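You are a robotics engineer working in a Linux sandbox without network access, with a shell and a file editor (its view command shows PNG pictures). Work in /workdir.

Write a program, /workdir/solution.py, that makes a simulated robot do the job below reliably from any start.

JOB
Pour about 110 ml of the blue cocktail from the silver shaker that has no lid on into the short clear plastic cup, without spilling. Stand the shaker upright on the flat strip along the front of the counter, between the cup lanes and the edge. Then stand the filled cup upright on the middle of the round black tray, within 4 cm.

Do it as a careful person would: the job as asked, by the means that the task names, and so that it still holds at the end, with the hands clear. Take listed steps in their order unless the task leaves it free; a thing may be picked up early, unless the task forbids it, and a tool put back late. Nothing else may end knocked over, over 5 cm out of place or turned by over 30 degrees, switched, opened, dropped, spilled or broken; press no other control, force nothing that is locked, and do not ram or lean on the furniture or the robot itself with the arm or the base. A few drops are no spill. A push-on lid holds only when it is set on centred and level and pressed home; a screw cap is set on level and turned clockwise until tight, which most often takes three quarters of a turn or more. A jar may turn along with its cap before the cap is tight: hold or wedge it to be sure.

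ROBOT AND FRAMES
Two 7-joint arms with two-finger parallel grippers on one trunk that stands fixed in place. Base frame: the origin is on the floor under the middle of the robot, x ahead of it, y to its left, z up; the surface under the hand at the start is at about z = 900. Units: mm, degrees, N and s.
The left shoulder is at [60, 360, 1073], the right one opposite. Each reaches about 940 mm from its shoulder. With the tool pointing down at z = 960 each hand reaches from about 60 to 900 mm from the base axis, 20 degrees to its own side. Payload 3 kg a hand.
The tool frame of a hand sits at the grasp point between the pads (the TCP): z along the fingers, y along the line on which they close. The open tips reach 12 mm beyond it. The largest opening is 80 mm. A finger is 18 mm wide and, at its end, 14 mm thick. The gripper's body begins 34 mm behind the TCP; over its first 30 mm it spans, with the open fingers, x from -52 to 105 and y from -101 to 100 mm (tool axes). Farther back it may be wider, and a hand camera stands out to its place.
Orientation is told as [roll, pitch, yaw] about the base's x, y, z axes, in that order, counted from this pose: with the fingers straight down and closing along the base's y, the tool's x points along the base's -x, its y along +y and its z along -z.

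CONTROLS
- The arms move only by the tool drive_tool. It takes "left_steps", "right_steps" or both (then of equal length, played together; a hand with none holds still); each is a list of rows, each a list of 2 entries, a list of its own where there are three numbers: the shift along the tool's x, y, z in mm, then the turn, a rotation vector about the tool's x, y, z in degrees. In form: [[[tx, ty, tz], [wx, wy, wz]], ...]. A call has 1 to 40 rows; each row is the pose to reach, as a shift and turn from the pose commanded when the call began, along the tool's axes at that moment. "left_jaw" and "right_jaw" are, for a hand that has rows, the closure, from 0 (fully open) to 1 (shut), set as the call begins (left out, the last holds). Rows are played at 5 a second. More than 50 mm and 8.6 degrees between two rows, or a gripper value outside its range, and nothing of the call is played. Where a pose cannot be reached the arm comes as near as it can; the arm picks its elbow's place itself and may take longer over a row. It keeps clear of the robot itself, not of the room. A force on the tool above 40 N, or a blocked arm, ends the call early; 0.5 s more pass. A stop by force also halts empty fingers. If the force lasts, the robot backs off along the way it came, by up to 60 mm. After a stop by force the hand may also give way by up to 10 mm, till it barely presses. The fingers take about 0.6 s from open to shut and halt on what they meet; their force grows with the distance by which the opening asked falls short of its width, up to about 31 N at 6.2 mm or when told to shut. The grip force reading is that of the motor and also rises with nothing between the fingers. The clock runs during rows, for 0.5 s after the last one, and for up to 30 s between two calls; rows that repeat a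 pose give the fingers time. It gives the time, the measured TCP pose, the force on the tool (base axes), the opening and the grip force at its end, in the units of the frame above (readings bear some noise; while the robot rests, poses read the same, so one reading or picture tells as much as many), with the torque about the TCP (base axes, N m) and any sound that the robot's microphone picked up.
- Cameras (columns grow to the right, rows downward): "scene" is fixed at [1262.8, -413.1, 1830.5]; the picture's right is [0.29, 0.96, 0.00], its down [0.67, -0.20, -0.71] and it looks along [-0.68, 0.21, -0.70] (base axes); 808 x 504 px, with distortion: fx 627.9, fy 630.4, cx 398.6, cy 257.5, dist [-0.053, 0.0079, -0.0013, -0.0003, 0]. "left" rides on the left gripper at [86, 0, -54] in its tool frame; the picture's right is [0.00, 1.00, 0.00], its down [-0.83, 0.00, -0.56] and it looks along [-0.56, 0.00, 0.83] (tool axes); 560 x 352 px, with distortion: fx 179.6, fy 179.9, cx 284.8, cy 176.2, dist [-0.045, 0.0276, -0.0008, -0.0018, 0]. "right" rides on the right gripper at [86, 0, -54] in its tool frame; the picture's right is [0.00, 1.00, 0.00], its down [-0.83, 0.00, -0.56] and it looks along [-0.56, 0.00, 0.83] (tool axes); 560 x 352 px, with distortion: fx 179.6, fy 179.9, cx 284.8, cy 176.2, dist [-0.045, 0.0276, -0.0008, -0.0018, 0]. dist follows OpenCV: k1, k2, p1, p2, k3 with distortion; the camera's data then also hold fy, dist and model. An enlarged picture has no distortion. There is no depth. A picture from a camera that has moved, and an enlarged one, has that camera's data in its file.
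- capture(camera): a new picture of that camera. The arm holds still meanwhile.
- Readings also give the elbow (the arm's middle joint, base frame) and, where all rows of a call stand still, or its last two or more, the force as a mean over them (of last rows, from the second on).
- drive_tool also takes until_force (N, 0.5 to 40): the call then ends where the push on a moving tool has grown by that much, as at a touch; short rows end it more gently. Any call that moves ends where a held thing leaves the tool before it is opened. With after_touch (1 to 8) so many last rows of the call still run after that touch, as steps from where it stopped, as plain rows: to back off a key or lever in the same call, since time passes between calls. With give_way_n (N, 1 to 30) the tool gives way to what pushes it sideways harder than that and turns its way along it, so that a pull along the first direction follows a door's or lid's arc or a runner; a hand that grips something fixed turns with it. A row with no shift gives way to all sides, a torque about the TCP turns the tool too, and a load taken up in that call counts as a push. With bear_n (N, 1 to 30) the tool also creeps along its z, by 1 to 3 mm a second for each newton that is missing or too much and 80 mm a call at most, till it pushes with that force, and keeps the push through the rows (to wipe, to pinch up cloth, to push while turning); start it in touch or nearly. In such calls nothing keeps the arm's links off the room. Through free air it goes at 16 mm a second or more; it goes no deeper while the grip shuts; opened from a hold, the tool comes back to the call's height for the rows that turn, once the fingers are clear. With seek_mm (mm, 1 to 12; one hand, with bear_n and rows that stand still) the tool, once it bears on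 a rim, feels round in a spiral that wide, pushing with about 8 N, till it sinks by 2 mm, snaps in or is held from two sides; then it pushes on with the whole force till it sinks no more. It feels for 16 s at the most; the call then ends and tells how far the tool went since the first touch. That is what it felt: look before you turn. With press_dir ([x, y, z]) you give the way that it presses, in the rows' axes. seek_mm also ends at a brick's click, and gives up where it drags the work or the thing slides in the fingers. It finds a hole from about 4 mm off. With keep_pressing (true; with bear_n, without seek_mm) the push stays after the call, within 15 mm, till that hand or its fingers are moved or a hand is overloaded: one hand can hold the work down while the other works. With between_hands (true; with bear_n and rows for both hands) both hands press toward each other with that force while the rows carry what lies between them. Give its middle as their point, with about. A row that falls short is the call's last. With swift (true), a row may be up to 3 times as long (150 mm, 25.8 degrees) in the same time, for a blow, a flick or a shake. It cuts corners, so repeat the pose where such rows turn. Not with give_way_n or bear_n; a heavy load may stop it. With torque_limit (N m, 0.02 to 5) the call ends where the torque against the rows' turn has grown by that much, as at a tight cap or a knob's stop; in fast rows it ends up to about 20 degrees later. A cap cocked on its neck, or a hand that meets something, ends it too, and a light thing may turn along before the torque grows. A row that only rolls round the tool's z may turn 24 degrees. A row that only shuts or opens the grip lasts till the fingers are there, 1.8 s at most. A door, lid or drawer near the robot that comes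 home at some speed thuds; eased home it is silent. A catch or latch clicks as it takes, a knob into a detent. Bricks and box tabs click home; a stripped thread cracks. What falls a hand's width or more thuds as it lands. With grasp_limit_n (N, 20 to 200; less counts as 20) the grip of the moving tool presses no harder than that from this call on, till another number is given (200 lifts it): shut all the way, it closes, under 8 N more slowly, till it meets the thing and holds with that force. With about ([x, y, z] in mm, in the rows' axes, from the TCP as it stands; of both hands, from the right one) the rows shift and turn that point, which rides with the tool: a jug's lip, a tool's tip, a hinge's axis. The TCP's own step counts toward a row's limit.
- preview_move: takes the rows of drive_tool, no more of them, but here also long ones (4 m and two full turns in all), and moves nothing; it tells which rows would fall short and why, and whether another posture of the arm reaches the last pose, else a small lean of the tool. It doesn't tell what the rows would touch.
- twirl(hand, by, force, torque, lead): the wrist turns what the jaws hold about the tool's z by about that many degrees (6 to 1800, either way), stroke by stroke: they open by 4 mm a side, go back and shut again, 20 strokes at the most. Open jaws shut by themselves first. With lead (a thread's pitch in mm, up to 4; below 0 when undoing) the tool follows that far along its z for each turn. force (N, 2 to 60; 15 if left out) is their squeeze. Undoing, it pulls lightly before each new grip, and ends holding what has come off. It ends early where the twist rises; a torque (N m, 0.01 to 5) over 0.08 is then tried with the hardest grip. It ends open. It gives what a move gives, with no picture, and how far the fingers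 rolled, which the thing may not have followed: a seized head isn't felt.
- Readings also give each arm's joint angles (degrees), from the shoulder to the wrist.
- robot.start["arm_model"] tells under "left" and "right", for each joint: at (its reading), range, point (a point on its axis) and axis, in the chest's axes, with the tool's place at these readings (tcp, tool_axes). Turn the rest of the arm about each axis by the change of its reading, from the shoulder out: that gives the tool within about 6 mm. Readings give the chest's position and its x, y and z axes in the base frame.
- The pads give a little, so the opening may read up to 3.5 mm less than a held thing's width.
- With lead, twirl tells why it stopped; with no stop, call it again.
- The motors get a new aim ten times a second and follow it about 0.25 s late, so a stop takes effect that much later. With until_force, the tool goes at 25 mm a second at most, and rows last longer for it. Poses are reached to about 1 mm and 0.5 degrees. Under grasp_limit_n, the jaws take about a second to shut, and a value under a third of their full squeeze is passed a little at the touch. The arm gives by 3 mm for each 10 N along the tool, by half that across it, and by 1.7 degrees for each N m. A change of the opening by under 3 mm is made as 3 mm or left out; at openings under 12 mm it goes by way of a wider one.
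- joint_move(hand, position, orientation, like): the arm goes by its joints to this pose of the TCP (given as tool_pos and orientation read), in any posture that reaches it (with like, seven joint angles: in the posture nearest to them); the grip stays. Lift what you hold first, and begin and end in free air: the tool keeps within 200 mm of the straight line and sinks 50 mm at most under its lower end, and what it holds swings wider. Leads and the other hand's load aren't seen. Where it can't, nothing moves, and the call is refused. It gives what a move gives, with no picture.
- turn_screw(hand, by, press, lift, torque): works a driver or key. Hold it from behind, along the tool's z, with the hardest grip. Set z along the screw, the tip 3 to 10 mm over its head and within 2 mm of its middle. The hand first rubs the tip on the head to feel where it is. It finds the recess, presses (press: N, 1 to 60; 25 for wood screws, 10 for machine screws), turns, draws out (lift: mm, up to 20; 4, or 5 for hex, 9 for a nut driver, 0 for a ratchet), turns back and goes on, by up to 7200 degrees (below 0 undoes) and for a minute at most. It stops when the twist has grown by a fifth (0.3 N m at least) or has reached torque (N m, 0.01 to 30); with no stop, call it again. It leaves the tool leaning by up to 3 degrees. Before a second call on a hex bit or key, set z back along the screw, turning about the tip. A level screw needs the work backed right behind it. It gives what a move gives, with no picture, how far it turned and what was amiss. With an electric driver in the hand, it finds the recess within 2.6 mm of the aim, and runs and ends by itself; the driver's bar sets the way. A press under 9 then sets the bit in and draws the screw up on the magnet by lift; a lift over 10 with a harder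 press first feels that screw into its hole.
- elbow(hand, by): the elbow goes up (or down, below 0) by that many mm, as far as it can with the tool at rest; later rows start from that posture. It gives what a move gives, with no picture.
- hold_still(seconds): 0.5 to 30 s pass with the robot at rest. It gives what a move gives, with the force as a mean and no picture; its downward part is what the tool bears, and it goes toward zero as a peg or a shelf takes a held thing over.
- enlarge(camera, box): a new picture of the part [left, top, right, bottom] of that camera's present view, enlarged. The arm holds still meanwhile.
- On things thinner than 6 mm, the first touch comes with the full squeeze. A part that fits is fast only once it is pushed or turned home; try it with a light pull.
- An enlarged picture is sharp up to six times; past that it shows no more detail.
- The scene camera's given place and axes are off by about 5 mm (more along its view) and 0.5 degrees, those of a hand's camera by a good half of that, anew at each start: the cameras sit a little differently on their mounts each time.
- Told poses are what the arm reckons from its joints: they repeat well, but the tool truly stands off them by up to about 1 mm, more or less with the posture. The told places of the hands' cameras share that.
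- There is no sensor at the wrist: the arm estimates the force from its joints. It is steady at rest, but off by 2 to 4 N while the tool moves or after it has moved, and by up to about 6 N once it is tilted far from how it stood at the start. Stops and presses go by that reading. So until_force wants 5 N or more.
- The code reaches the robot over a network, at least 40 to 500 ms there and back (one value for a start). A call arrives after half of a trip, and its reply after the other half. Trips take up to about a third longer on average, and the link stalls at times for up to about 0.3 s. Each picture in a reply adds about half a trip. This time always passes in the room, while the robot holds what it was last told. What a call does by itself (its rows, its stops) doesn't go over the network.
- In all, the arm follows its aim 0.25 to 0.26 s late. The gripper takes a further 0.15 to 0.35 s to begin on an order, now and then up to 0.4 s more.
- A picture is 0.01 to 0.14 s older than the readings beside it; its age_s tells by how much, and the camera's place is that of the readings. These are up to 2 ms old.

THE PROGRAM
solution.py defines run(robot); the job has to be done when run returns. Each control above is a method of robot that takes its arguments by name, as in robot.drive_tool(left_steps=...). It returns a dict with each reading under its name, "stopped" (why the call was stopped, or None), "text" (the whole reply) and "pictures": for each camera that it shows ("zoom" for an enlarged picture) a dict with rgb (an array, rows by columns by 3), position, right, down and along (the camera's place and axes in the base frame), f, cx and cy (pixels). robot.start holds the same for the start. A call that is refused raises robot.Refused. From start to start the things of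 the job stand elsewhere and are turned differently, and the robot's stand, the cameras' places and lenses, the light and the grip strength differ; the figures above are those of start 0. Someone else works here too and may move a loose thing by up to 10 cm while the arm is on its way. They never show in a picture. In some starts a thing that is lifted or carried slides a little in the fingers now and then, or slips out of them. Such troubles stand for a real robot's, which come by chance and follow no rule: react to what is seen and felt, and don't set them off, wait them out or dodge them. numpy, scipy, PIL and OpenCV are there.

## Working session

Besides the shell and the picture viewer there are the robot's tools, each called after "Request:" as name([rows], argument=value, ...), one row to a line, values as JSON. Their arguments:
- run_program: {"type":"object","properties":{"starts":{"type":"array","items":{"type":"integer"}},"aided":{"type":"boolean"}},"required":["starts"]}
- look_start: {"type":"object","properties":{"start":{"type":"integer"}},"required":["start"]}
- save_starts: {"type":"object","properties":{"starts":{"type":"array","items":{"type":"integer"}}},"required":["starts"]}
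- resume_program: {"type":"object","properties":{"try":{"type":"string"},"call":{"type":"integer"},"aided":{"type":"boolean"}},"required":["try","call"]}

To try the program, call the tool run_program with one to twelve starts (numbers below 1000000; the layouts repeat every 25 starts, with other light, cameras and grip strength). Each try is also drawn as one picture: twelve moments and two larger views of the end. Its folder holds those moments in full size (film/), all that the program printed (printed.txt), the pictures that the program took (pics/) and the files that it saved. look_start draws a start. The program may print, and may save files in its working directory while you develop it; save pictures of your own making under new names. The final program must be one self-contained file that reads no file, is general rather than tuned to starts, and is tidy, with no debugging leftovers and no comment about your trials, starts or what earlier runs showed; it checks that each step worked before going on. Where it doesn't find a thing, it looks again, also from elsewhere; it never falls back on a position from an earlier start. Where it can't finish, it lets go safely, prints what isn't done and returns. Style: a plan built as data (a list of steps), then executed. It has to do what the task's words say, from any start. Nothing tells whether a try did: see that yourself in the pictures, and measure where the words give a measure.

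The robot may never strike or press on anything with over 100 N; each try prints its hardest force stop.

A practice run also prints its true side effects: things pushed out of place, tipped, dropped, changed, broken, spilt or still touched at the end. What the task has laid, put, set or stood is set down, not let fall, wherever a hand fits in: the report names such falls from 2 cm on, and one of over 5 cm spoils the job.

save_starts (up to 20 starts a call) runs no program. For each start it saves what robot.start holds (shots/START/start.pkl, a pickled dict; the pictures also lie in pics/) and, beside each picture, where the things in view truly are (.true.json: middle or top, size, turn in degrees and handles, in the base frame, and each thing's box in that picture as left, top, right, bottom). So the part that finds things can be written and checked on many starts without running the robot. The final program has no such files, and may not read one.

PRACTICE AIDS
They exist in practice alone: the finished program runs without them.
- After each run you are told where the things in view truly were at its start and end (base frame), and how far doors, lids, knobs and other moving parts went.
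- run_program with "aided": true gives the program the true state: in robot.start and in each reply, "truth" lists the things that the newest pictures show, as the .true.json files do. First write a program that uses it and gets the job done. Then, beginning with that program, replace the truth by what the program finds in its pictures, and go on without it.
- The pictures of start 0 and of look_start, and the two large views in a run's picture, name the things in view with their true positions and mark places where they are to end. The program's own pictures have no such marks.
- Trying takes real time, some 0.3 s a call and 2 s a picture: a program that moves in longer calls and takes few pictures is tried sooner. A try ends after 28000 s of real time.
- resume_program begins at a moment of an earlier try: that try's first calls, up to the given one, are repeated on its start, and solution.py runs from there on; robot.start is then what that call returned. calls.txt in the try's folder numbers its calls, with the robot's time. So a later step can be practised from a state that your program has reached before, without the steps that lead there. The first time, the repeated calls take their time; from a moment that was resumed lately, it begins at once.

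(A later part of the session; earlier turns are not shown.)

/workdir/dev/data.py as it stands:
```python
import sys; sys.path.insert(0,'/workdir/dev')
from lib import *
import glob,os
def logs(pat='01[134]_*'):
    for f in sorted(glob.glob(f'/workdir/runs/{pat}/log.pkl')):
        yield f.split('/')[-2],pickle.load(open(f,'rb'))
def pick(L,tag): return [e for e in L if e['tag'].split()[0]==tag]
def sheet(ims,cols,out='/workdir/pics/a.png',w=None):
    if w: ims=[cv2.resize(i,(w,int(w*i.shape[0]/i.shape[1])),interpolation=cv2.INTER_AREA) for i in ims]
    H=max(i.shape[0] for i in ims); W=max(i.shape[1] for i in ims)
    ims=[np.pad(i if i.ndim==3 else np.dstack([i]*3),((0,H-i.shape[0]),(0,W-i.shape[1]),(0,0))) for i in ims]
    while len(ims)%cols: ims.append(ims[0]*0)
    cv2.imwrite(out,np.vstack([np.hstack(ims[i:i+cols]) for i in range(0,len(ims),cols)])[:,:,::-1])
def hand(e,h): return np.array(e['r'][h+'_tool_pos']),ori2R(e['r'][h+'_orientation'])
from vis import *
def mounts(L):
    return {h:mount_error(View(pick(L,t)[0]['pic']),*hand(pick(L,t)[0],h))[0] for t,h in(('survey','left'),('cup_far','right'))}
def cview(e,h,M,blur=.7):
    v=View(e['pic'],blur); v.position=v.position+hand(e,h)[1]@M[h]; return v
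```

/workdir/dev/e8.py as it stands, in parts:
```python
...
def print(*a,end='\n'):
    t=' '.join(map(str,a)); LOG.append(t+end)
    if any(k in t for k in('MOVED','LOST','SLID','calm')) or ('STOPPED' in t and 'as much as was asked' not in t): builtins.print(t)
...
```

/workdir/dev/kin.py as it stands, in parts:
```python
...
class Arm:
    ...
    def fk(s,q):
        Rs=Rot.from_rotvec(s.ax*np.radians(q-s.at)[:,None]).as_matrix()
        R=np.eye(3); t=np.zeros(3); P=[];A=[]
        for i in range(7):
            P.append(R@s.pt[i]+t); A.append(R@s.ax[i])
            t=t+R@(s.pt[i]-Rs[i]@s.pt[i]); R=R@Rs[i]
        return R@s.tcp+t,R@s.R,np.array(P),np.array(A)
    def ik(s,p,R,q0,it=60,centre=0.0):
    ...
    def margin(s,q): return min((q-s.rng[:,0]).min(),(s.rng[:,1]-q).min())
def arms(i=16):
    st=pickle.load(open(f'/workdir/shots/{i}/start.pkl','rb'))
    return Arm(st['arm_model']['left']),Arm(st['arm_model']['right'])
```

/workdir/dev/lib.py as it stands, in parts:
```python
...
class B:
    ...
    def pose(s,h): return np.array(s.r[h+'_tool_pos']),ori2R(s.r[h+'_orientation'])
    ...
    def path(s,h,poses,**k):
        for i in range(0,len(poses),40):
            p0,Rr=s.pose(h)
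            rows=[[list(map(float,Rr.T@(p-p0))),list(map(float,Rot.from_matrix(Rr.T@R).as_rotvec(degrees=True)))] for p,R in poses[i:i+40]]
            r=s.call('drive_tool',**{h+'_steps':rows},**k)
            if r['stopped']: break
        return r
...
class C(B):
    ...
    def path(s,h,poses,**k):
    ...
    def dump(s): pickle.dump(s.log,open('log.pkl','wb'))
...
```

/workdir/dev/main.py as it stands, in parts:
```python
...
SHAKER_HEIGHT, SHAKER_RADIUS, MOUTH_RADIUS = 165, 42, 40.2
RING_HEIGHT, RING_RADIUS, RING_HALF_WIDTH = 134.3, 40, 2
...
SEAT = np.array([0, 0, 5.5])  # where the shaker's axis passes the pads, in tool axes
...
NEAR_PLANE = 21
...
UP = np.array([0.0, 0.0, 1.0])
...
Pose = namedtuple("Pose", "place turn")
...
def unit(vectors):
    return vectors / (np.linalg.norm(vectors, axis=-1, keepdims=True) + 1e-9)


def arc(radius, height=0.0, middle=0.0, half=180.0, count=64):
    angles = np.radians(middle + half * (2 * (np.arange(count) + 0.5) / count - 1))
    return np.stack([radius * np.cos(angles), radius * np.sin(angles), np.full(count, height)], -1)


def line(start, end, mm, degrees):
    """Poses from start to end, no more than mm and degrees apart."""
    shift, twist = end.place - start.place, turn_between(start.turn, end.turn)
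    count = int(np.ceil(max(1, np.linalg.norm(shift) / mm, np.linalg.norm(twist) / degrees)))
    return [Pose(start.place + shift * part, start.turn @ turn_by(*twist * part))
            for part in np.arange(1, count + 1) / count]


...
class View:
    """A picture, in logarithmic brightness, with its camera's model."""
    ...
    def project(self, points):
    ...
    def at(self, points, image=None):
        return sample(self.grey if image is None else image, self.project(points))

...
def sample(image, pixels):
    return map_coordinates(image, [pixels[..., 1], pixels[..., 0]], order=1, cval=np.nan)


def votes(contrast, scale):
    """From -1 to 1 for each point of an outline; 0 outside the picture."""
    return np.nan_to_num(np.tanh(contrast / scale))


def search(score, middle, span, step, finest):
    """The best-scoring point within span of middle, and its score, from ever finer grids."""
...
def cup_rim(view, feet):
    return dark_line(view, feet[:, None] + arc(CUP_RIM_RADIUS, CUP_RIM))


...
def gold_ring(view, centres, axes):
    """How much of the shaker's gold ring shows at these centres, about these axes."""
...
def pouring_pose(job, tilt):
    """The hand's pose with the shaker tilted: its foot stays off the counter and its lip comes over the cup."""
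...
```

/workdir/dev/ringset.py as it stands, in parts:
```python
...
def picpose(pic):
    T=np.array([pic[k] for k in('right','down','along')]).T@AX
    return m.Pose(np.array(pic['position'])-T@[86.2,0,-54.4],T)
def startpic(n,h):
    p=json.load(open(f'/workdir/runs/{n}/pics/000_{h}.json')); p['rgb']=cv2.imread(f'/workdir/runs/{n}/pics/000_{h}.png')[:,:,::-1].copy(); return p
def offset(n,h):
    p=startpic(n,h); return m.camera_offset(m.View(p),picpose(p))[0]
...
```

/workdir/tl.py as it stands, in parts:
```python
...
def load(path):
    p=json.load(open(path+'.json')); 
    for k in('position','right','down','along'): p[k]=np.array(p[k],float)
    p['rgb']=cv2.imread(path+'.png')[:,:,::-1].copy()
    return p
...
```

```bash
cd /workdir && cat > dev/k3.py <<'E'
from kin import *
import main as m, types
L,Rr=arms()
def trial(cup,phi,al,q0):
    m.POUR_HEADING,m.GRIP_TO_POUR=phi,al
    job=types.SimpleNamespace(cup=np.array([*cup,895.]),ring=m.SEATED_RING)
    q=np.array(q0,float); p0=m.Pose(*L.fk(q)[:2]); path=m.line(p0,m.pouring_pose(job,0),20,4); n0=len(path)
    path+=[m.pouring_pose(job,t) for t in np.arange(3,96,3)]
    Q=[];E=[]
    for p in path:
        q,e=L.ik(p.place,p.turn,q,it=14,centre=.1); Q.append(q); E.append(e)
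    Q=np.array(Q)
    return max(E),min(L.margin(q) for q in Q),np.abs(np.diff(Q,axis=0)).max(),Q[n0-1].round().astype(int),Q[n0+19].round().astype(int),Q[n0+27].round().astype(int)
for phi,al in [(-95,48),(-95,70),(-110,70),(-90,90),(-105,90),(-120,90),(-105,80),(20,-90),(35,-90),(50,-90)]:
    for cup in [(833,-24),(883,-124)]:
        print(phi,al,cup,'err %.1f margin %.0f jump %.0f %s %s %s'%trial(cup,phi,al,[24,1,-2,152,104,82,27]))
E
cd dev && python3 k3.py
```

```text
-95 48 (833, -24) err 0.0 margin 24 jump 6 [  4  41  12  88 129  46  31] [23 40  0 84 71  5 53] [ 54  48 -41  86  56  13  73]
-95 48 (883, -124) err 0.0 margin 19 jump 8 [  9  60  22  57 121  29  35] [ 39  61 -25  57  62  17  84] [ 51  70 -55  52  54  29  96]
-95 70 (833, -24) err 13.2 margin 3 jump 32 [-29  63  62  86 161  29 -36] [ 67  66 -66  82 152  19  26] [ 68  70 -66  77 134   8  24]
-95 70 (883, -124) err 14.1 margin 3 jump 43 [-10  96  93  47 161  12 -77] [ 43  72 -28  45  82  -8  70] [ 56  80 -62  55  69   4  93]
-110 70 (833, -24) err 0.0 margin 24 jump 6 [  3  47  17  78 135  37  25] [ 11  47  14  68 132   9 -23] [ 33  49 -15  66 137   5 -30]
-110 70 (883, -124) err 0.0 margin 18 jump 19 [ 17  75  20  30 115  18  44] [26 78  3 28 57  3 61] [ 32  75 -16  36  41   0  72]
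-90 90 (833, -24) err 52.1 margin 3 jump 43 [-37  96  84  96 161  59 -79] [ -37   96   84   96  161   59 -139] [ -36   96   85   96  161   59 -164]
-90 90 (883, -124) err 50.6 margin 3 jump 58 [-13  96  87  66 161  52 -77] [ -13   96   87   65  161   52 -137] [ -12   96   89   64  161   52 -162]
-105 90 (833, -24) err 47.6 margin 3 jump 38 [-34  96  87  81 161  32 -77] [ -33   96   88   81  161   32 -137] [ -33   96   89   81  161   32 -162]
-105 90 (883, -124) err 37.5 margin 3 jump 42 [ 14  95 106   9 148   8 -74] [  14   96  121    9  138    7 -139] [  15   96  123    9  140    7 -167]
-120 90 (833, -24) err 0.0 margin 12 jump 7 [  4  52  20  70 152  29   9] [ -8  57  39  68 149  23 -63] [ -9  57  41  67 149  22 -89]
-120 90 (883, -124) err 44.4 margin 4 jump 49 [ 31  82 -30  18 159  12  45] [ 33  83 -38  18 160  12  -9] [ 33  82 -39  18 160  11 -31]
-105 80 (833, -24) err 57.2 margin 3 jump 39 [-24  63  59  79 161  26 -33] [ 66  64 -67  80 161  27  12] [ 70  92 -88  79 161  26  24]
-105 80 (883, -124) err 8.3 margin 3 jump 29 [ 10  79  45  26 158   8 -22] [ 39  96 -81  19 122   0  82] [ 37  82 -33  34  47 -11  85]
20 -90 (833, -24) err 63.6 margin 3 jump 11 [ 17  36  10  97 121  56  35] [-14  49  51  95 104  37  87] [-21  56  63  94  95  27 111]
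20 -90 (883, -124) err 116.2 margin 3 jump 13 [ 20  54  18  68 113  41  42] [ 6 62 45 66 94 29 99] [ -5  68  65  67  85  19 116]
35 -90 (833, -24) err 0.0 margin 22 jump 5 [ 17  38  16  93 142  42  20] [-14  59  61  87 132  23  55] [-18  66  71  85 130  16  71]
35 -90 (883, -124) err 0.0 margin 8 jump 10 [ 22  61  27  55 130  23  23] [ 10  73  59  50 111  11  73] [  9  75  65  49 105   8  97]
50 -90 (833, -24) err 25.1 margin 3 jump 35 [-12  69  66  80 161  26 -42] [-11  66  64  80 161  26  21] [ -8  60  57  81 161  27  54]
50 -90 (883, -124) err 84.9 margin 3 jump 22 [ 34  71   9  32 161  12  -3] [ 35  70   5  32 161  12  60] [ 37  69   1  32 161  11  88]
```

```bash
cd /workdir/dev && cat > ringtest.py <<'E'
import pickle,sys,time,numpy as np, main as m
from main import *
D=pickle.load(open('ringset.pkl','rb'))
def pts(view,centres,axes,n=40):
    sight = view.position - centres
    front = sight - axes * np.sum(sight * axes, axis=-1, keepdims=True)
    visible = np.arccos(np.minimum(RING_RADIUS / np.linalg.norm(front, axis=-1, keepdims=True), 1))
    angles = (visible * np.linspace(-1, 1, n))[..., None]
    front, axes = unit(front)[:, None], axes[..., None, :]
    points = centres[:, None] + RING_RADIUS * (np.cos(angles) * front + np.sin(angles) * np.cross(axes, front))
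    return points,axes
def variants(view,centres,axes):
    points,axes=pts(view,centres,axes)
    px=[view.project(points + part * RING_HALF_WIDTH * axes) for part in (-1.6, -0.4, 0.4, 1.6)]
    b,l,u,a=[sample(view.yellow,p) for p in px]
    gb,gl,gu,ga=[sample(view.grey,p) for p in px]
    shown = (points - view.position) @ view.axes[2] > NEAR_PLANE
    L = np.linalg.norm(np.gradient(view.project(points), axis=1), axis=-1) / view.focal[0]
    e1,e2=votes(l-b,.05),votes(u-a,.05)
    g1,g2=np.abs(votes(gl-gb,.15)),np.abs(votes(gu-ga,.15))
    W=L*shown
    out={}
    out['old']=np.sum(((e1+e2)/2-.25)*W,-1)
    out['min']=np.sum((np.minimum(e1,e2))*W,-1)
    out['min.1']=np.sum((np.minimum(e1,e2)-.1)*W,-1)
    out['minU']=np.mean(np.minimum(e1,e2)*shown,-1)
    out['oldU']=np.mean(((e1+e2)/2-.1)*shown,-1)
    out['summin']=np.minimum(np.sum(e1*W,-1),np.sum(e2*W,-1))-.15*W.sum(-1)
    out['mixU']=np.mean((np.minimum(e1,e2)+.25*(g1+g2)-.15)*shown,-1)
    out['sqU']=np.sum(np.minimum(e1,e2)*shown,-1)/np.sqrt(40*(shown.sum(-1)+4))
    return out
if __name__=='__main__':
    g=np.stack(np.meshgrid(np.arange(28,84,.7),[-1,1],np.arange(-1,24,.8)),-1).reshape(-1,3)
    R=[]
    for d in D:
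        p=Pose(*d['pose']); v=View(d['pic'],p.turn@d['off'],1.2)
        o=variants(v,p.place+g@p.turn.T,unit(g*[1,0,1]-SEAT)@p.turn.T)
        R.append({k:s.astype(np.float32) for k,s in o.items()})
    pickle.dump((g,R),open('/tmp/ringres.pkl','wb'))
E
time python3 ringtest.py; cat > ringeval.py <<'E'
import pickle,numpy as np
D=pickle.load(open('ringset.pkl','rb')); g,R=pickle.load(open('/tmp/ringres.pkl','rb'))
for k in R[0]:
    rows=[]
    for d,r in zip(D,R):
        s=r[k]; b=g[s.argmax()]; tx=d['c'][0]+51.8
        far=np.linalg.norm((g-b)[:,[0,2]],axis=1)>7
        rows.append((b[0]-tx,b[2]-d['c'][2],s.max(),s[far].max()))
    A=np.array(rows); bad=(np.abs(A[:,0]-2)>7)
    ratio=A[:,3]/A[:,2]
    print(k,'bad',bad.sum(),'xerr %.1f+-%.1f'%(A[~bad,0].mean(),A[~bad,0].std()),'best pct',np.percentile(A[:,2],[0,5,50]).round(2),'junk pct',np.percentile(A[:,3],[50,95,100]).round(2),'ratio>.8',(ratio>.8).sum(),'>.6',(ratio>.6).sum())
    print('   ',[(D[i]['run'][2:],round(D[i]['ht']),A[i].round(1).tolist()) for i in np.where(bad)[0]][:5])
E
python3 ringeval.py
```

```text
old bad 6 xerr 1.2+-2.1 best pct [0.1  0.19 0.95] junk pct [0.79 1.   1.06] ratio>.8 147 >.6 201
    [('4_start21', 1, [-6.1, 2.5, 0.4, 0.4]), ('4_start21', 61, [28.2, 9.3, 0.2, 0.2]), ('4_start21', 95, [18.6, 5.2, 0.3, 0.2]), ('4_start21', 1, [25.2, -2.2, 0.1, 0.1]), ('4_start21', 1, [29.4, 3.5, 0.1, 0.1])]
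min bad 7 xerr 1.4+-2.3 best pct [0.14 0.22 1.24] junk pct [0.99 1.31 1.42] ratio>.8 128 >.6 195
    [('4_start21', 61, [14.2, 11.7, 0.2, 0.1]), ('4_start21', 95, [18.6, 5.2, 0.2, 0.2]), ('4_start21', 1, [25.2, -2.2, 0.2, 0.1]), ('4_start21', 1, [21.7, -9.3, 0.1, 0.1]), ('8_start105', 1, [13.4, -3.2, 0.7, 0.6])]
min.1 bad 6 xerr 1.2+-2.3 best pct [0.07 0.17 1.07] junk pct [0.83 1.15 1.26] ratio>.8 110 >.6 183
    [('4_start21', 61, [14.2, 11.7, 0.1, 0.0]), ('4_start21', 95, [24.2, -5.2, 0.1, 0.1]), ('4_start21', 1, [25.2, -2.2, 0.1, 0.0]), ('4_start21', 1, [21.7, -9.3, 0.1, 0.0]), ('8_start105', 1, [13.4, -3.2, 0.5, 0.5])]
minU bad 23 xerr -0.1+-2.3 best pct [0.06 0.18 0.61] junk pct [0.5  0.7  0.77] ratio>.8 131 >.6 197
    [('1_start18', 1, [-21.4, 14.8, 0.7, 0.7]), ('1_start5', 60, [-6.3, 6.1, 0.7, 0.6]), ('1_start5', 1, [-5.5, 5.3, 0.8, 0.7]), ('3_start1', 83, [-5.8, 3.5, 0.8, 0.7]), ('3_start10', 0, [-8.0, 8.2, 0.6, 0.6])]
oldU bad 34 xerr -0.1+-2.4 best pct [0.2  0.25 0.63] junk pct [0.57 0.69 0.75] ratio>.8 191 >.6 222
    [('1_start18', 1, [-21.4, 14.8, 0.7, 0.7]), ('1_start5', 60, [-6.3, 6.1, 0.7, 0.7]), ('1_start5', 1, [-6.2, 6.1, 0.7, 0.7]), ('3_start1', 83, [-5.8, 3.5, 0.8, 0.7]), ('3_start10', 0, [-8.0, 8.2, 0.6, 0.6])]
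summin bad 8 xerr 1.4+-2.4 best pct [0.13 0.21 1.09] junk pct [0.91 1.14 1.21] ratio>.8 149 >.6 203
    [('4_start21', 61, [12.1, 14.1, 0.1, 0.1]), ('4_start21', 95, [22.8, 0.4, 0.3, 0.3]), ('4_start21', 1, [25.2, -2.2, 0.2, 0.1]), ('4_start21', 1, [11.9, 6.7, 0.2, 0.1]), ('8_start103', 1, [-7.8, 8.5, 0.2, 0.2])]
mixU bad 19 xerr 0.1+-2.3 best pct [0.19 0.33 0.88] junk pct [0.73 0.96 1.04] ratio>.8 156 >.6 219
    [('1_start5', 60, [-6.3, 6.1, 1.0, 0.9]), ('1_start5', 1, [-5.5, 5.3, 1.1, 1.0]), ('3_start1', 60, [-7.9, 6.0, 1.0, 0.9]), ('3_start1', 83, [-5.8, 3.5, 1.1, 0.9]), ('3_start11', 60, [-5.2, 2.1, 0.6, 0.5])]
sqU bad 23 xerr -0.1+-2.3 best pct [0.08 0.25 0.59] junk pct [0.48 0.66 0.74] ratio>.8 125 >.6 190
    [('1_start18', 1, [-21.4, 14.8, 0.7, 0.7]), ('1_start5', 60, [-6.3, 6.1, 0.7, 0.6]), ('1_start5', 1, [-5.5, 5.3, 0.7, 0.7]), ('3_start1', 83, [-5.8, 3.5, 0.8, 0.6]), ('3_start10', 0, [-8.0, 8.2, 0.6, 0.6])]
real	0m25.551s
user	0m23.205s
sys	0m2.500s
```

```bash
cd /workdir && python3 - <<'E'
import sys; sys.path.insert(0,'dev')
from data import *
for n,L in logs('01[134]_start[12]1'):
    print(n,[(e['tag'],e['pic']['rgb'].shape[1],round(e['pic']['f'])) for e in L][:40])
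E
ls runs/018_start110/film; ls runs/ | head -30
```

```text
013_start11 [('cup_far', 560, 180), ('cup_far_zoom', 560, 351), ('cup_high', 560, 560), ('cup_watch', 560, 565), ('survey', 560, 180), ('above', 560, 440), ('low90', 560, 180), ('low45', 560, 180), ('grasp', 560, 180), ('lifted', 560, 180), ('carried', 560, 180), ('tilted', 560, 180), ('mouth', 560, 308), ('ref', 560, 565), ('pour 63.00', 560, 565), ('pour 66.00', 560, 565), ('pour 69.00', 560, 565), ('pour 71.00', 560, 565), ('pour 73.00', 560, 565), ('pour 75.00', 560, 565), ('pour 77.00', 560, 565), ('pour 79.00', 560, 565), ('pour 81.00', 560, 565), ('pour 82.21', 560, 565), ('pour 83.21', 560, 565), ('pour 83.59', 560, 565), ('poured', 560, 180), ('calm', 560, 565), ('back', 560, 180), ('down', 560, 180), ('placed', 560, 180), ('cup_pre', 560, 386), ('cupgrasp', 560, 180), ('cuplift', 560, 180), ('overtray', 560, 180), ('trayleft', 560, 180), ('cupdown', 560, 180), ('cup_post', 560, 386), ('final', 560, 180)]
014_start21 [('cup_far', 560, 180), ('cup_far_zoom', 560, 351), ('cup_high', 560, 560), ('cup_watch', 560, 565), ('survey', 560, 180), ('above', 560, 440), ('low90', 560, 180), ('low45', 560, 180), ('grasp', 560, 180), ('lifted', 560, 180), ('carried', 560, 180), ('tilted', 560, 180), ('mouth', 560, 308), ('ref', 560, 565), ('pour 63.00', 560, 565), ('pour 66.00', 560, 565), ('pour 69.00', 560, 565), ('pour 71.00', 560, 565), ('pour 73.00', 560, 565), ('pour 75.00', 560, 565), ('pour 77.00', 560, 565), ('pour 79.00', 560, 565), ('pour 81.00', 560, 565), ('pour 83.00', 560, 565), ('pour 85.00', 560, 565), ('pour 87.00', 560, 565), ('pour 89.00', 560, 565), ('pour 91.00', 560, 565), ('pour 93.00', 560, 565), ('pour 94.35', 560, 565), ('pour 95.21', 560, 565), ('poured', 560, 180), ('calm', 560, 565), ('back',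 560, 180), ('down', 560, 180), ('placed', 560, 180), ('cup_pre', 560, 386), ('cupgrasp', 560, 180), ('cuplift', 560, 180), ('overtray', 560, 180)]
00_0s.png
01_12s.png
02_25s.png
03_40s.png
04_52s.png
05_64s.png
06_80s.png
07_92s.png
08_105s.png
09_118s.png
10_136s.png
11_148s.png
003_start16
004_start16
005_start16
006_start16
007_start0
007_start16
008_start16
009_start0
009_start8
010_start0
010_start8
011_start15
011_start18
011_start5
012_start15
013_start1
013_start10
013_start11
013_start12
013_start2
013_start3
013_start4
013_start6
013_start7
013_start9
014_start13
014_start14
014_start17
014_start19
014_start20
```

```bash
cd /workdir && python3 - <<'E'
import sys; sys.path.insert(0,'dev')
from data import *
ims=[]
for n,L in logs('01[34]_*'):
    ims+=[e['pic']['rgb'][::-1,::-1] for e in pick(L,'mouth')]
print(len(ims)); sheet(ims[:12],3,w=460)
E
```

```text
20
```

View /workdir/pics/a.png

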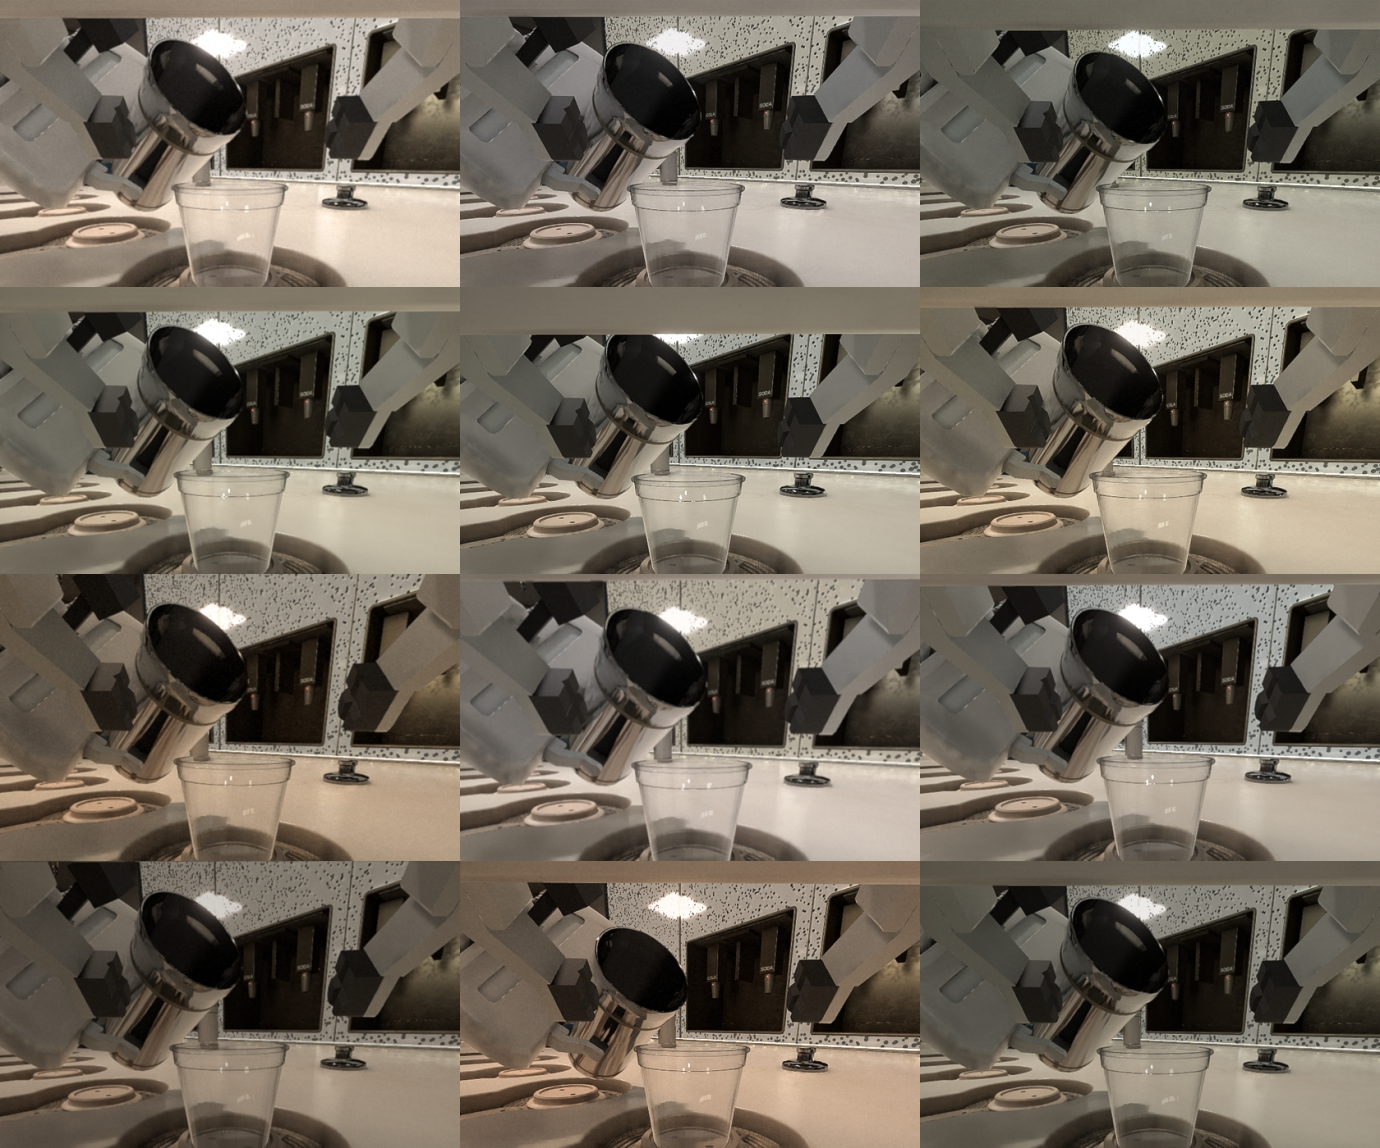

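```bash
cd /workdir/dev && cat > mouthtest.py <<'E'
import pickle,glob,time,numpy as np, main as m
from main import *
from ringset import picpose,offset,pose
def mouth_score(view,pose,mouths,margin=1.5,scale=.5):
    axes=unit(mouths*[1,0,1]-SEAT)
    ring=arc(1)
    spokes=ring[:,:1]*np.array([0,1,0])+ring[:,1:2]*np.cross(axes,[0,1,0])[:,None]
    inside,outside=(view.at(pose.place+(mouths[:,None]+(MOUTH_RADIUS+s*margin)*spokes)@pose.turn.T) for s in(-1,1))
    return votes(outside-inside,scale).mean(-1)
if __name__=='__main__':
  for f in sorted(glob.glob('/workdir/runs/01[34]*/log.pkl')):
    n=f.split('/')[-2]; L=pickle.load(open(f,'rb')); off=offset(n,'right')
    for e in L:
        if e['tag']!='mouth': continue
        v=View(e['pic'],picpose(e['pic']).turn@off); p=pose(e['r'],'left'); t=e['T']['cocktail shaker']
        c=p.turn.T@(np.array(t['centre'])-p.place); t0=time.time()
        b,s=search(lambda x:mouth_score(v,p,x),[90,0,8],[36,3,28],[1.5,1.5,1.5],.2); t1=time.time()-t0
        b0,s0=search(lambda x:mouth_score(v,p,x),[90,0,8],[36,0,28],[1.5,1.5,1.5],.2)
        g=np.stack(np.meshgrid(np.arange(40,130,1.5),[0],np.arange(-30,45,1.5)),-1).reshape(-1,3); S=mouth_score(v,p,g); far=np.linalg.norm(g-b0,axis=1)>12
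        ax=p.turn@unit(b0-SEAT)
        print(n,'true c+82.5',np.round(c+[82.5,0,0],1),'tilt',t['tilt'],'| fit',b.round(1),'%.2f'%s,'| y=0',b0.round(1),'%.2f junk %.2f tilt %.1f  %.2fs'%(s0,S[far].max(),np.degrees(np.arccos(ax[2])),t1))
E
python3 mouthtest.py
```

```text
Traceback (most recent call last):
  File "/workdir/dev/mouthtest.py", line 3, in <module>
    from ringset import picpose,offset,pose
ImportError: cannot import name 'pose' from 'ringset' (/workdir/dev/ringset.py)
```

```bash
cd /workdir/dev && sed -i "s/^def startpic/def pose(r,h): return m.Pose(np.array(r[h+'_tool_pos']),Rotation.from_euler('xyz',r[h+'_orientation'],degrees=True).as_matrix()@m.FINGERS_DOWN)\ndef startpic/" ringset.py && python3 mouthtest.py
```

```text
013_start1 true c+82.5 [102.9   0.8   7.1] tilt 60 | fit [103.3   1.3   7.6] 0.94 | y=0 [102.6   0.    7.8] 0.93 junk 0.32 tilt 60.8  0.14s
013_start10 true c+82.5 [97.9  0.6  5.3] tilt 61 | fit [99.6  2.6  6.9] 0.94 | y=0 [97.9  0.   7.2] 0.92 junk 0.28 tilt 60.7  0.14s
013_start11 true c+82.5 [97.1  0.6  9.6] tilt 60 | fit [99.6  3.4  9.9] 0.89 | y=0 [97.5  0.   9.9] 0.83 junk 0.36 tilt 61.7  0.11s
013_start12 true c+82.5 [102.8  -0.9   4.5] tilt 60 | fit [102.4  -1.7   3.9] 0.88 | y=0 [103.3   0.    3.9] 0.87 junk 0.33 tilt 59.3  0.11s
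013_start2 true c+82.5 [102.5  -0.    5.4] tilt 60 | fit [103.3  -1.3   5.4] 0.87 | y=0 [104.4   0.    4.8] 0.86 junk 0.36 tilt 59.7  0.10s
013_start3 true c+82.5 [ 1.041e+02 -1.000e-01  4.500e+00] tilt 60 | fit [104.6   1.5   4.1] 0.94 | y=0 [103.7   0.    4.2] 0.93 junk 0.30 tilt 59.5  0.11s
013_start4 true c+82.5 [1.026e+02 1.000e-01 4.500e+00] tilt 60 | fit [103.7   0.6   4.6] 0.94 | y=0 [103.5   0.    4.4] 0.94 junk 0.36 tilt 59.4  0.10s
013_start6 true c+82.5 [102.7  -0.4   3.9] tilt 60 | fit [105.    3.2   6.9] 0.90 | y=0 [103.1   0.    6.7] 0.88 junk 0.28 tilt 60.4  0.09s
013_start7 true c+82.5 [102.   -0.2   5.1] tilt 60 | fit [102.9   0.6   5.2] 0.94 | y=0 [102.8   0.    5.2] 0.94 junk 0.34 tilt 59.9  0.11s
013_start9 true c+82.5 [102.9  -0.3   4.5] tilt 60 | fit [101.2  -0.9   3.7] 0.87 | y=0 [101.8   0.    3.5] 0.86 junk 0.29 tilt 59.2  0.11s
014_start13 true c+82.5 [75.5 -0.4  5.3] tilt 59 | fit [77.1  0.9  3.1] 0.98 | y=0 [76.3  0.   3.3] 0.98 junk 0.28 tilt 58.9  0.11s
014_start14 true c+82.5 [102.6  -0.3   4.3] tilt 60 | fit [104.2   0.9   5.2] 0.96 | y=0 [103.7   0.    5.4] 0.95 junk 0.31 tilt 59.8  0.11s
014_start17 true c+82.5 [103.6   0.5   4.2] tilt 60 | fit [103.1   0.    4.2] 0.91 | y=0 [103.1   0.    4.2] 0.91 junk 0.32 tilt 59.6  0.11s
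014_start19 true c+82.5 [1.033e+02 1.000e-01 4.800e+00] tilt 60 | fit [102.9  -0.2   2.9] 0.92 | y=0 [103.1   0.    2.9] 0.92 junk 0.36 tilt 59.1  0.11s
014_start20 true c+82.5 [102.7  -0.4   4.8] tilt 60 | fit [101.8   0.4   2.4] 0.86 | y=0 [101.6   0.    2.6] 0.86 junk 0.34 tilt 58.7  0.10s
014_start21 true c+82.5 [81.5  1.2  9.6] tilt 52 | fit [80.4 -3.6 -5.3] 0.94 | y=0 [83.4  0.  -5.5] 0.86 junk 0.33 tilt 55.8  0.11s
014_start22 true c+82.5 [102.8   1.    4.7] tilt 60 | fit [103.9   1.1   3.5] 0.92 | y=0 [103.1   0.    3.7] 0.92 junk 0.36 tilt 59.4  0.10s
014_start23 true c+82.5 [103.4  -0.    4.2] tilt 60 | fit [102.8  -0.2   2.8] 0.90 | y=0 [102.9   0.    2.8] 0.90 junk 0.37 tilt 58.9  0.10s
014_start24 true c+82.5 [101.5  -0.5   5.9] tilt 60 | fit [103.7   0.    5.4] 0.91 | y=0 [103.7   0.    5.4] 0.91 junk 0.28 tilt 60.2  0.12s
014_start41 true c+82.5 [103.9   1.4   5.2] tilt 60 | fit [105.2   2.8   3.3] 0.93 | y=0 [103.5   0.    4.1] 0.92 junk 0.36 tilt 59.5  0.11s
```

```bash
cd /workdir/dev && cat > flow.py <<'E'
import re,glob,numpy as np
from scipy.optimize import least_squares
def rows(t0,*legs):
    T=[t0]
    for end,pace,rest in legs:
        n=int(np.ceil(abs(end-T[-1])/pace)); T+=list(np.linspace(T[-1],end,n+1)[1:])+[end]*rest
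    return T
def step(V,T,wait,k,s,n,th0,extra=lambda t:0):
    # returns volume at the reading (0.5 s after rows + half the wait) and at the next call
    dur=.2*(len(T)-1); dt=.05; ts=np.arange(0,dur+.5+wait,dt); th=np.interp(ts-.25,.2*np.arange(len(T)),T); Vr=None
    for t,a in zip(ts,th):
        h=a+extra(t)-th0-V/s
        if h>0: V+=k*h**n*dt
        if Vr is None and t>=dur+.5+wait*.4-.15: Vr=V
    return (V if Vr is None else Vr),V
def load():
    out=[]
    for f in sorted(glob.glob('/workdir/runs/01[58]_*/log.txt')):
        ml=[tuple(map(float,l.split()[1:])) for l in open(f) if l.startswith('ML')]
        if len(ml)<12: continue
        calls=[float(l.split()[1]) for l in open(f.replace('log.txt','calls.txt')) if l[0].isdigit()]
        ks=[int(l.split()[0]) for l in open(f) if 'enlarge pour' in l]
        wait=(calls[ks[3]-1]-calls[ks[1]-1])/2-(.2*7+.5)
        seq=[]
        for (a,va),(b,vb) in zip(ml,ml[1:]):
            seq.append((rows(a,(b,.8,3)) if va<55 else rows(a,(b+4,.8,6),(b,1,7)),vb,va>=55))
        if '110' in f or '111' in f: seq=seq[:-2]
        out.append((f.split('/')[-2],wait,[q for q in seq if max(q[0])>73]))
    return out
if __name__=='__main__':
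    D=load()
    def res(p):
        r=[]
        for (n,w,seq),t0 in zip(D,p[3:]):
            V=0
            for T,v,calm in seq:
                a,V=step(V,T,w,*p[:3],t0); r.append((a-v)*(1 if calm else .4))
        return np.array(r)
    f=least_squares(res,[8,14,1.5]+[76]*len(D),diff_step=1e-4,max_nfev=25); print(f.x.round(2),f.fun.std(),[round(d[1],2) for d in D]); print(f.fun.round(1))
E
time python3 flow.py
```

```text
[1.381e+01 1.643e+01 2.000e-02 7.734e+01 7.765e+01 7.656e+01 7.894e+01
 7.857e+01 7.594e+01 7.542e+01 7.483e+01 7.600e+01 7.747e+01 7.483e+01
 7.902e+01 7.756e+01] 2.237820618657916 [0.55, 0.3, 0.4, 0.5, 0.15, 0.7, 0.15, 0.4, 0.2, 0.5, 0.55, 0.4, 0.4]
[ 0.   0.  -0.2 -1.8  1.4 -3.3 -3.5  1.8  2.8 -0.3  2.   0.   0.   3.9
  0.7  1.6 -0.7 -0.9  0.2 -0.1  0.3  2.   0.   1.3 -3.1 -0.7  1.4 -1.6
  1.   2.7 -1.2 -1.6  0.   0.   0.  -2.3 -2.1 -5.8 -4.7 -1.6  0.3 -0.1
  1.1  0.8  2.5  0.   0.   1.3 -2.3 -2.8 -5.1 -3.3 -0.9 -0.5  0.5  1.7
  1.4  1.8  0.   2.3  1.   1.6 -0.7 -2.3  0.3 -0.2 -0.4 -1.5  0.   5.9
  1.3 -0.6 -0.7 -3.6  0.9  0.4  0.9 -0.9  0.   8.1  3.   4.9  2.   1.
 -1.6  1.  -3.   0.   5.1  1.8 -0.7 -2.4 -0.6 -1.6 -4.1 -0.8  1.   2.8
  0.   0.   6.6 -0.1  1.7 -1.8 -0.7 -0.2 -0.6 -0.2  0.1  0.   5.9  4.3
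  4.4 -0.9  0.9 -0.9 -1.3  0.   0.   0.   0.4  0.2  2.1 -1.7 -0.6  0.
  0.   2.  -2.4  0.6 -2.5 -3.5  1.9  1.3  3.9  4.3]
real	0m1.062s
user	0m1.141s
sys	0m0.056s
```

```bash
cd /workdir/dev && python3 - <<'E'
from flow import *
D=load()
for n in (.5,1,1.5):
    def res(p):
        r=[]
        for (nm,w,seq),t0 in zip(D,p[2:]):
            V=0
            for T,v,calm in seq:
                a,V=step(V,T,w,p[0],p[1],n,t0); r.append((a-v)*(1 if calm else .4))
        return np.array(r)
    f=least_squares(res,[8,14]+[76]*len(D),diff_step=1e-4,max_nfev=40); print(n,f.x.round(2),f.fun.std())
    k=0
    for (nm,w,seq) in D[:6]:
        print('  ',nm,[(round(v),round(x/(1 if c else .4),1)) for (T,v,c),x in zip(seq,f.fun[k:]) if v>0]); k+=len(seq)
E
```

```text
0.5 [15.81 16.46 77.31 77.65 76.54 78.86 78.53 75.89 75.38 74.86 75.97 77.44
 74.84 78.95 77.59] 2.272751758973562
   015_start13 [(20, np.float64(-1.6)), (49, np.float64(-2.7)), (69, np.float64(1.1)), (91, np.float64(-4.1)), (94, np.float64(-3.3)), (95, np.float64(1.9)), (100, np.float64(3.4)), (106, np.float64(0.3)), (108, np.float64(2.1))]
   015_start21 [(6, np.float64(7.1)), (36, np.float64(3.3)), (59, np.float64(6.3)), (92, np.float64(-3.2)), (96, np.float64(-1.0)), (100, np.float64(0.2)), (103, np.float64(-0.1)), (106, np.float64(0.4)), (108, np.float64(1.5))]
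   018_start100 [(32, np.float64(-5.4)), (52, np.float64(0.6)), (72, np.float64(3.3)), (94, np.float64(-1.9)), (95, np.float64(1.4)), (100, np.float64(2.7)), (107, np.float64(-1.1)), (110, np.float64(-1.4))]
   018_start101 [(26, np.float64(-3.9)), (55, np.float64(-3.7)), (82, np.float64(-6.7)), (86, np.float64(-3.6)), (92, np.float64(-0.6)), (96, np.float64(1.7)), (101, np.float64(1.5)), (103, np.float64(2.7)), (107, np.float64(2.4)), (109, np.float64(3.5))]
   018_start102 [(28, np.float64(-3.1)), (56, np.float64(-2.4)), (83, np.float64(-4.5)), (89, np.float64(-2.8)), (94, np.float64(-0.6)), (99, np.float64(-0.1)), (101, np.float64(1.2)), (103, np.float64(2.4)), (107, np.float64(2.2)), (110, np.float64(2.6))]
   018_start104 [(8, np.float64(4.5)), (33, np.float64(5.2)), (64, np.float64(3.3)), (86, np.float64(-1.0)), (92, np.float64(-1.9)), (96, np.float64(0.9)), (101, np.float64(0.5)), (105, np.float64(0.3)), (109, np.float64(-0.7))]
1 [19.75 16.99 77.41 77.77 76.65 78.95 78.64 75.99 75.5  74.99 76.09 77.55
 74.96 79.05 77.68] 2.5319752007400207
   015_start13 [(20, np.float64(-2.4)), (49, np.float64(-0.7)), (69, np.float64(1.1)), (91, np.float64(-5.2)), (94, np.float64(-3.5)), (95, np.float64(1.7)), (100, np.float64(3.3)), (106, np.float64(0.9)), (108, np.float64(3.0))]
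   015_start21 [(6, np.float64(5.0)), (36, np.float64(4.9)), (59, np.float64(8.3)), (92, np.float64(-3.8)), (96, np.float64(-1.6)), (100, np.float64(-0.2)), (103, np.float64(0.1)), (106, np.float64(0.8)), (108, np.float64(2.0))]
   018_start100 [(32, np.float64(-4.2)), (52, np.float64(2.4)), (72, np.float64(4.0)), (94, np.float64(-3.0)), (95, np.float64(1.3)), (100, np.float64(2.5)), (107, np.float64(-0.6)), (110, np.float64(-0.7))]
   018_start101 [(26, np.float64(-2.8)), (55, np.float64(-1.8)), (82, np.float64(-7.5)), (86, np.float64(-4.5)), (92, np.float64(-1.5)), (96, np.float64(1.3)), (101, np.float64(1.7)), (103, np.float64(3.4)), (107, np.float64(3.3)), (109, np.float64(4.6))]
   018_start102 [(28, np.float64(-1.6)), (56, np.float64(0.3)), (83, np.float64(-4.7)), (89, np.float64(-3.8)), (94, np.float64(-1.5)), (99, np.float64(-0.4)), (101, np.float64(1.5)), (103, np.float64(2.9)), (107, np.float64(2.8)), (110, np.float64(3.3))]
   018_start104 [(8, np.float64(1.9)), (33, np.float64(6.6)), (64, np.float64(4.2)), (86, np.float64(-2.1)), (92, np.float64(-2.3)), (96, np.float64(0.7)), (101, np.float64(0.6)), (105, np.float64(1.0)), (109, np.float64(0.2))]
1.5 [20.15 17.23 77.36 77.74 76.6  78.9  78.6  75.94 75.46 74.96 76.05 77.5
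 74.92 79.   77.63] 2.627819810978655
   015_start13 [(20, np.float64(-3.0)), (49, np.float64(0.2)), (69, np.float64(1.1)), (91, np.float64(-5.4)), (94, np.float64(-3.6)), (95, np.float64(1.6)), (100, np.float64(3.3)), (106, np.float64(1.1)), (108, np.float64(3.2))]
   015_start21 [(6, np.float64(4.1)), (36, np.float64(5.8)), (59, np.float64(9.1)), (92, np.float64(-3.8)), (96, np.float64(-1.8)), (100, np.float64(-0.4)), (103, np.float64(0.1)), (106, np.float64(0.9)), (108, np.float64(2.2))]
   018_start100 [(32, np.float64(-3.7)), (52, np.float64(3.0)), (72, np.float64(4.3)), (94, np.float64(-3.2)), (95, np.float64(1.1)), (100, np.float64(2.4)), (107, np.float64(-0.5)), (110, np.float64(-0.5))]
   018_start101 [(26, np.float64(-2.6)), (55, np.float64(-1.0)), (82, np.float64(-7.7)), (86, np.float64(-4.9)), (92, np.float64(-1.8)), (96, np.float64(1.2)), (101, np.float64(1.6)), (103, np.float64(3.5)), (107, np.float64(3.6)), (109, np.float64(4.9))]
   018_start102 [(28, np.float64(-0.9)), (56, np.float64(1.3)), (83, np.float64(-4.8)), (89, np.float64(-4.1)), (94, np.float64(-1.8)), (99, np.float64(-0.6)), (101, np.float64(1.5)), (103, np.float64(3.1)), (107, np.float64(3.1)), (110, np.float64(3.6))]
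   018_start104 [(8, np.float64(0.8)), (33, np.float64(7.1)), (64, np.float64(4.7)), (86, np.float64(-2.3)), (92, np.float64(-2.5)), (96, np.float64(0.6)), (101, np.float64(0.6)), (105, np.float64(1.2)), (109, np.float64(0.5))]
```

```bash
cd /workdir/dev && cat > t2.py <<'E'
import pickle,glob,numpy as np, main as m
from main import *
from ringset import picpose,offset,pose
from data import sheet
D=pickle.load(open('ringset.pkl','rb'))
A=[]
for d in D:
    if d['ht']>5 or not any(k in d['tag'] for k in('lifted','carried','check_grip')): continue
    p=Pose(*d['pose']); v=View(d['pic'],p.turn@d['off'],1.2)
    sc=lambda r: gold_ring(v,p.place+r@p.turn.T,UP)
    b,s=search(sc,[48,0,5.5],[28,2,2.5],[.8,1,.8],.2)
    g=np.stack(np.meshgrid(np.arange(20,76,.5),[-2,-1,0,1,2],np.arange(3,8.1,.8)),-1).reshape(-1,3); S=sc(g)
    tx=d['c'][0]+51.8; j=S[np.abs(g[:,0]-tx)>10].max()
    A.append((b[0]-tx,s,j))
    if abs(b[0]-tx)>4 or s<.6 or j>.7*s or tx<64: print(d['run'],d['tag'][:10],'true %.1f'%tx,b.round(1),'%.2f junk %.2f'%(s,j))
A=np.array(A); print(len(A),A.mean(0),A.std(0),A.min(0),A.max(0))
ims=[]
for f in sorted(glob.glob('/workdir/runs/01[34]*/log.pkl')):
    n=f.split('/')[-2]; L=pickle.load(open(f,'rb')); off=offset(n,'right')
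    for e in L:
        if e['tag']!='cup_pre': continue
        hp=pose(e['r'],'right'); v=View(e['pic'],hp.turn@off); c=np.array(e['T']['plastic cup']['centre'])-[0,0,37.7]
        b,s=search(lambda f:cup_rim(v,f),c,[6,6,2],[1,1,1],.25)
        j=max(search(lambda f:cup_rim(v,f),c+o,[6,6,2],[1,1,1],.25)[1] for o in([20,0,0],[0,20,0],[-20,0,0],[0,-20,0],[60,40,0]))
        print(n,(hp.place-c).round(),(b-c).round(1),'%.2f %.2f'%(s,j)); ims.append(e['pic']['rgb'][::-1,::-1])
sheet(ims[:4],2)
E
python3 t2.py
```

```text
011_start15 lifted true 72.0 [71.6 -1.   6.7] 0.39 junk -0.21
011_start15 carried true 71.8 [71.4 -0.9  6.8] 0.48 junk -0.22
013_start11 carried true 64.6 [69.2  1.4  7.5] 0.81 junk -0.15
014_start13 lifted true 50.2 [53.8  0.6  4.3] 0.91 junk -0.01
014_start13 carried true 45.2 [47.6  0.4  4.4] 0.86 junk 0.21
014_start21 carried true 34.1 [36.1 -0.1  6. ] 0.63 junk 0.14
014_start22 carried true 71.4 [72.3  1.   5.1] 0.49 junk -0.21
014_start23 lifted true 72.3 [71.2  0.2  6. ] 0.36 junk -0.13
014_start23 carried true 72.6 [71.   0.2  6.2] 0.41 junk -0.13
018_start103 check_grip true 72.6 [70.8  0.2  6.6] 0.24 junk -0.08
018_start103 check_grip true 71.5 [70.7 -0.1  7. ] 0.23 junk -0.21
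018_start103 check_grip true 71.7 [70.8  2.2  7.7] 0.25 junk -0.23
018_start103 check_grip true 71.9 [68.1 -0.1  7.8] 0.28 junk -0.24
018_start103 check_grip true 72.4 [70.6  0.1  7. ] 0.25 junk -0.22
018_start103 check_grip true 72.7 [70.9  0.1  6.6] 0.20 junk -0.18
018_start105 check_grip true 45.2 [47.2  0.4  5.8] 0.70 junk 0.02
018_start105 check_grip true 56.6 [62.9  0.   5.5] 0.57 junk 0.34
79 [ 1.33  0.92 -0.18] [1.57 0.28 0.09] [-3.76  0.2  -0.24] [6.33 1.18 0.34]
013_start1 [-69. -29.  54.] [-5.5 -0.8  1. ] 0.47 0.54
013_start10 [-71. -26.  53.] [4.8 0.2 1. ] 0.48 0.48
013_start11 [-70. -26.  54.] [-2.8  5.5 -2.2] 0.50 0.74
013_start12 [-70. -26.  53.] [-5.2 -0.2  1. ] 0.43 0.36
013_start2 [-71. -26.  52.] [-3.2  7.5 -1. ] 0.65 0.75
013_start3 [-72. -21.  54.] [-4.  -0.8  1. ] 0.46 0.37
013_start4 [-72. -22.  53.] [-4.  -2.8  0. ] 0.29 0.29
013_start6 [-72. -22.  53.] [ 6.8 -1.5 -0.2] 0.34 0.34
013_start7 [-71. -22.  53.] [-4. -1.  1.] 0.42 0.35
013_start9 [-69. -31.  54.] [-2.5  0.   1. ] 0.54 0.30
014_start13 [-71. -26.  53.] [-8.2  0.2  1. ] 0.46 0.53
014_start14 [-68. -29.  54.] [-3.8 -2.8  0.2] 0.43 0.42
014_start17 [-71. -26.  53.] [-2.  -1.5  1. ] 0.53 0.66
014_start19 [-70. -26.  52.] [-0.2 -0.2 -1. ] 0.46 0.57
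014_start20 [-71. -26.  54.] [ 4.5 -4.  -2.5] 0.73 0.80
014_start21 [-71. -25.  54.] [ 8.2 -6.8  0. ] 0.47 0.80
014_start22 [-71. -26.  52.] [ 7.2 -2.5 -1. ] 0.54 0.77
014_start23 [-72. -22.  54.] [ 2.8 -3.8 -1. ] 0.60 0.67
014_start24 [-70. -26.  52.] [-6.5 -3.5  1. ] 0.46 0.29
014_start41 [-70. -26.  53.] [-5.5  6.5 -2. ] 0.52 0.65
```

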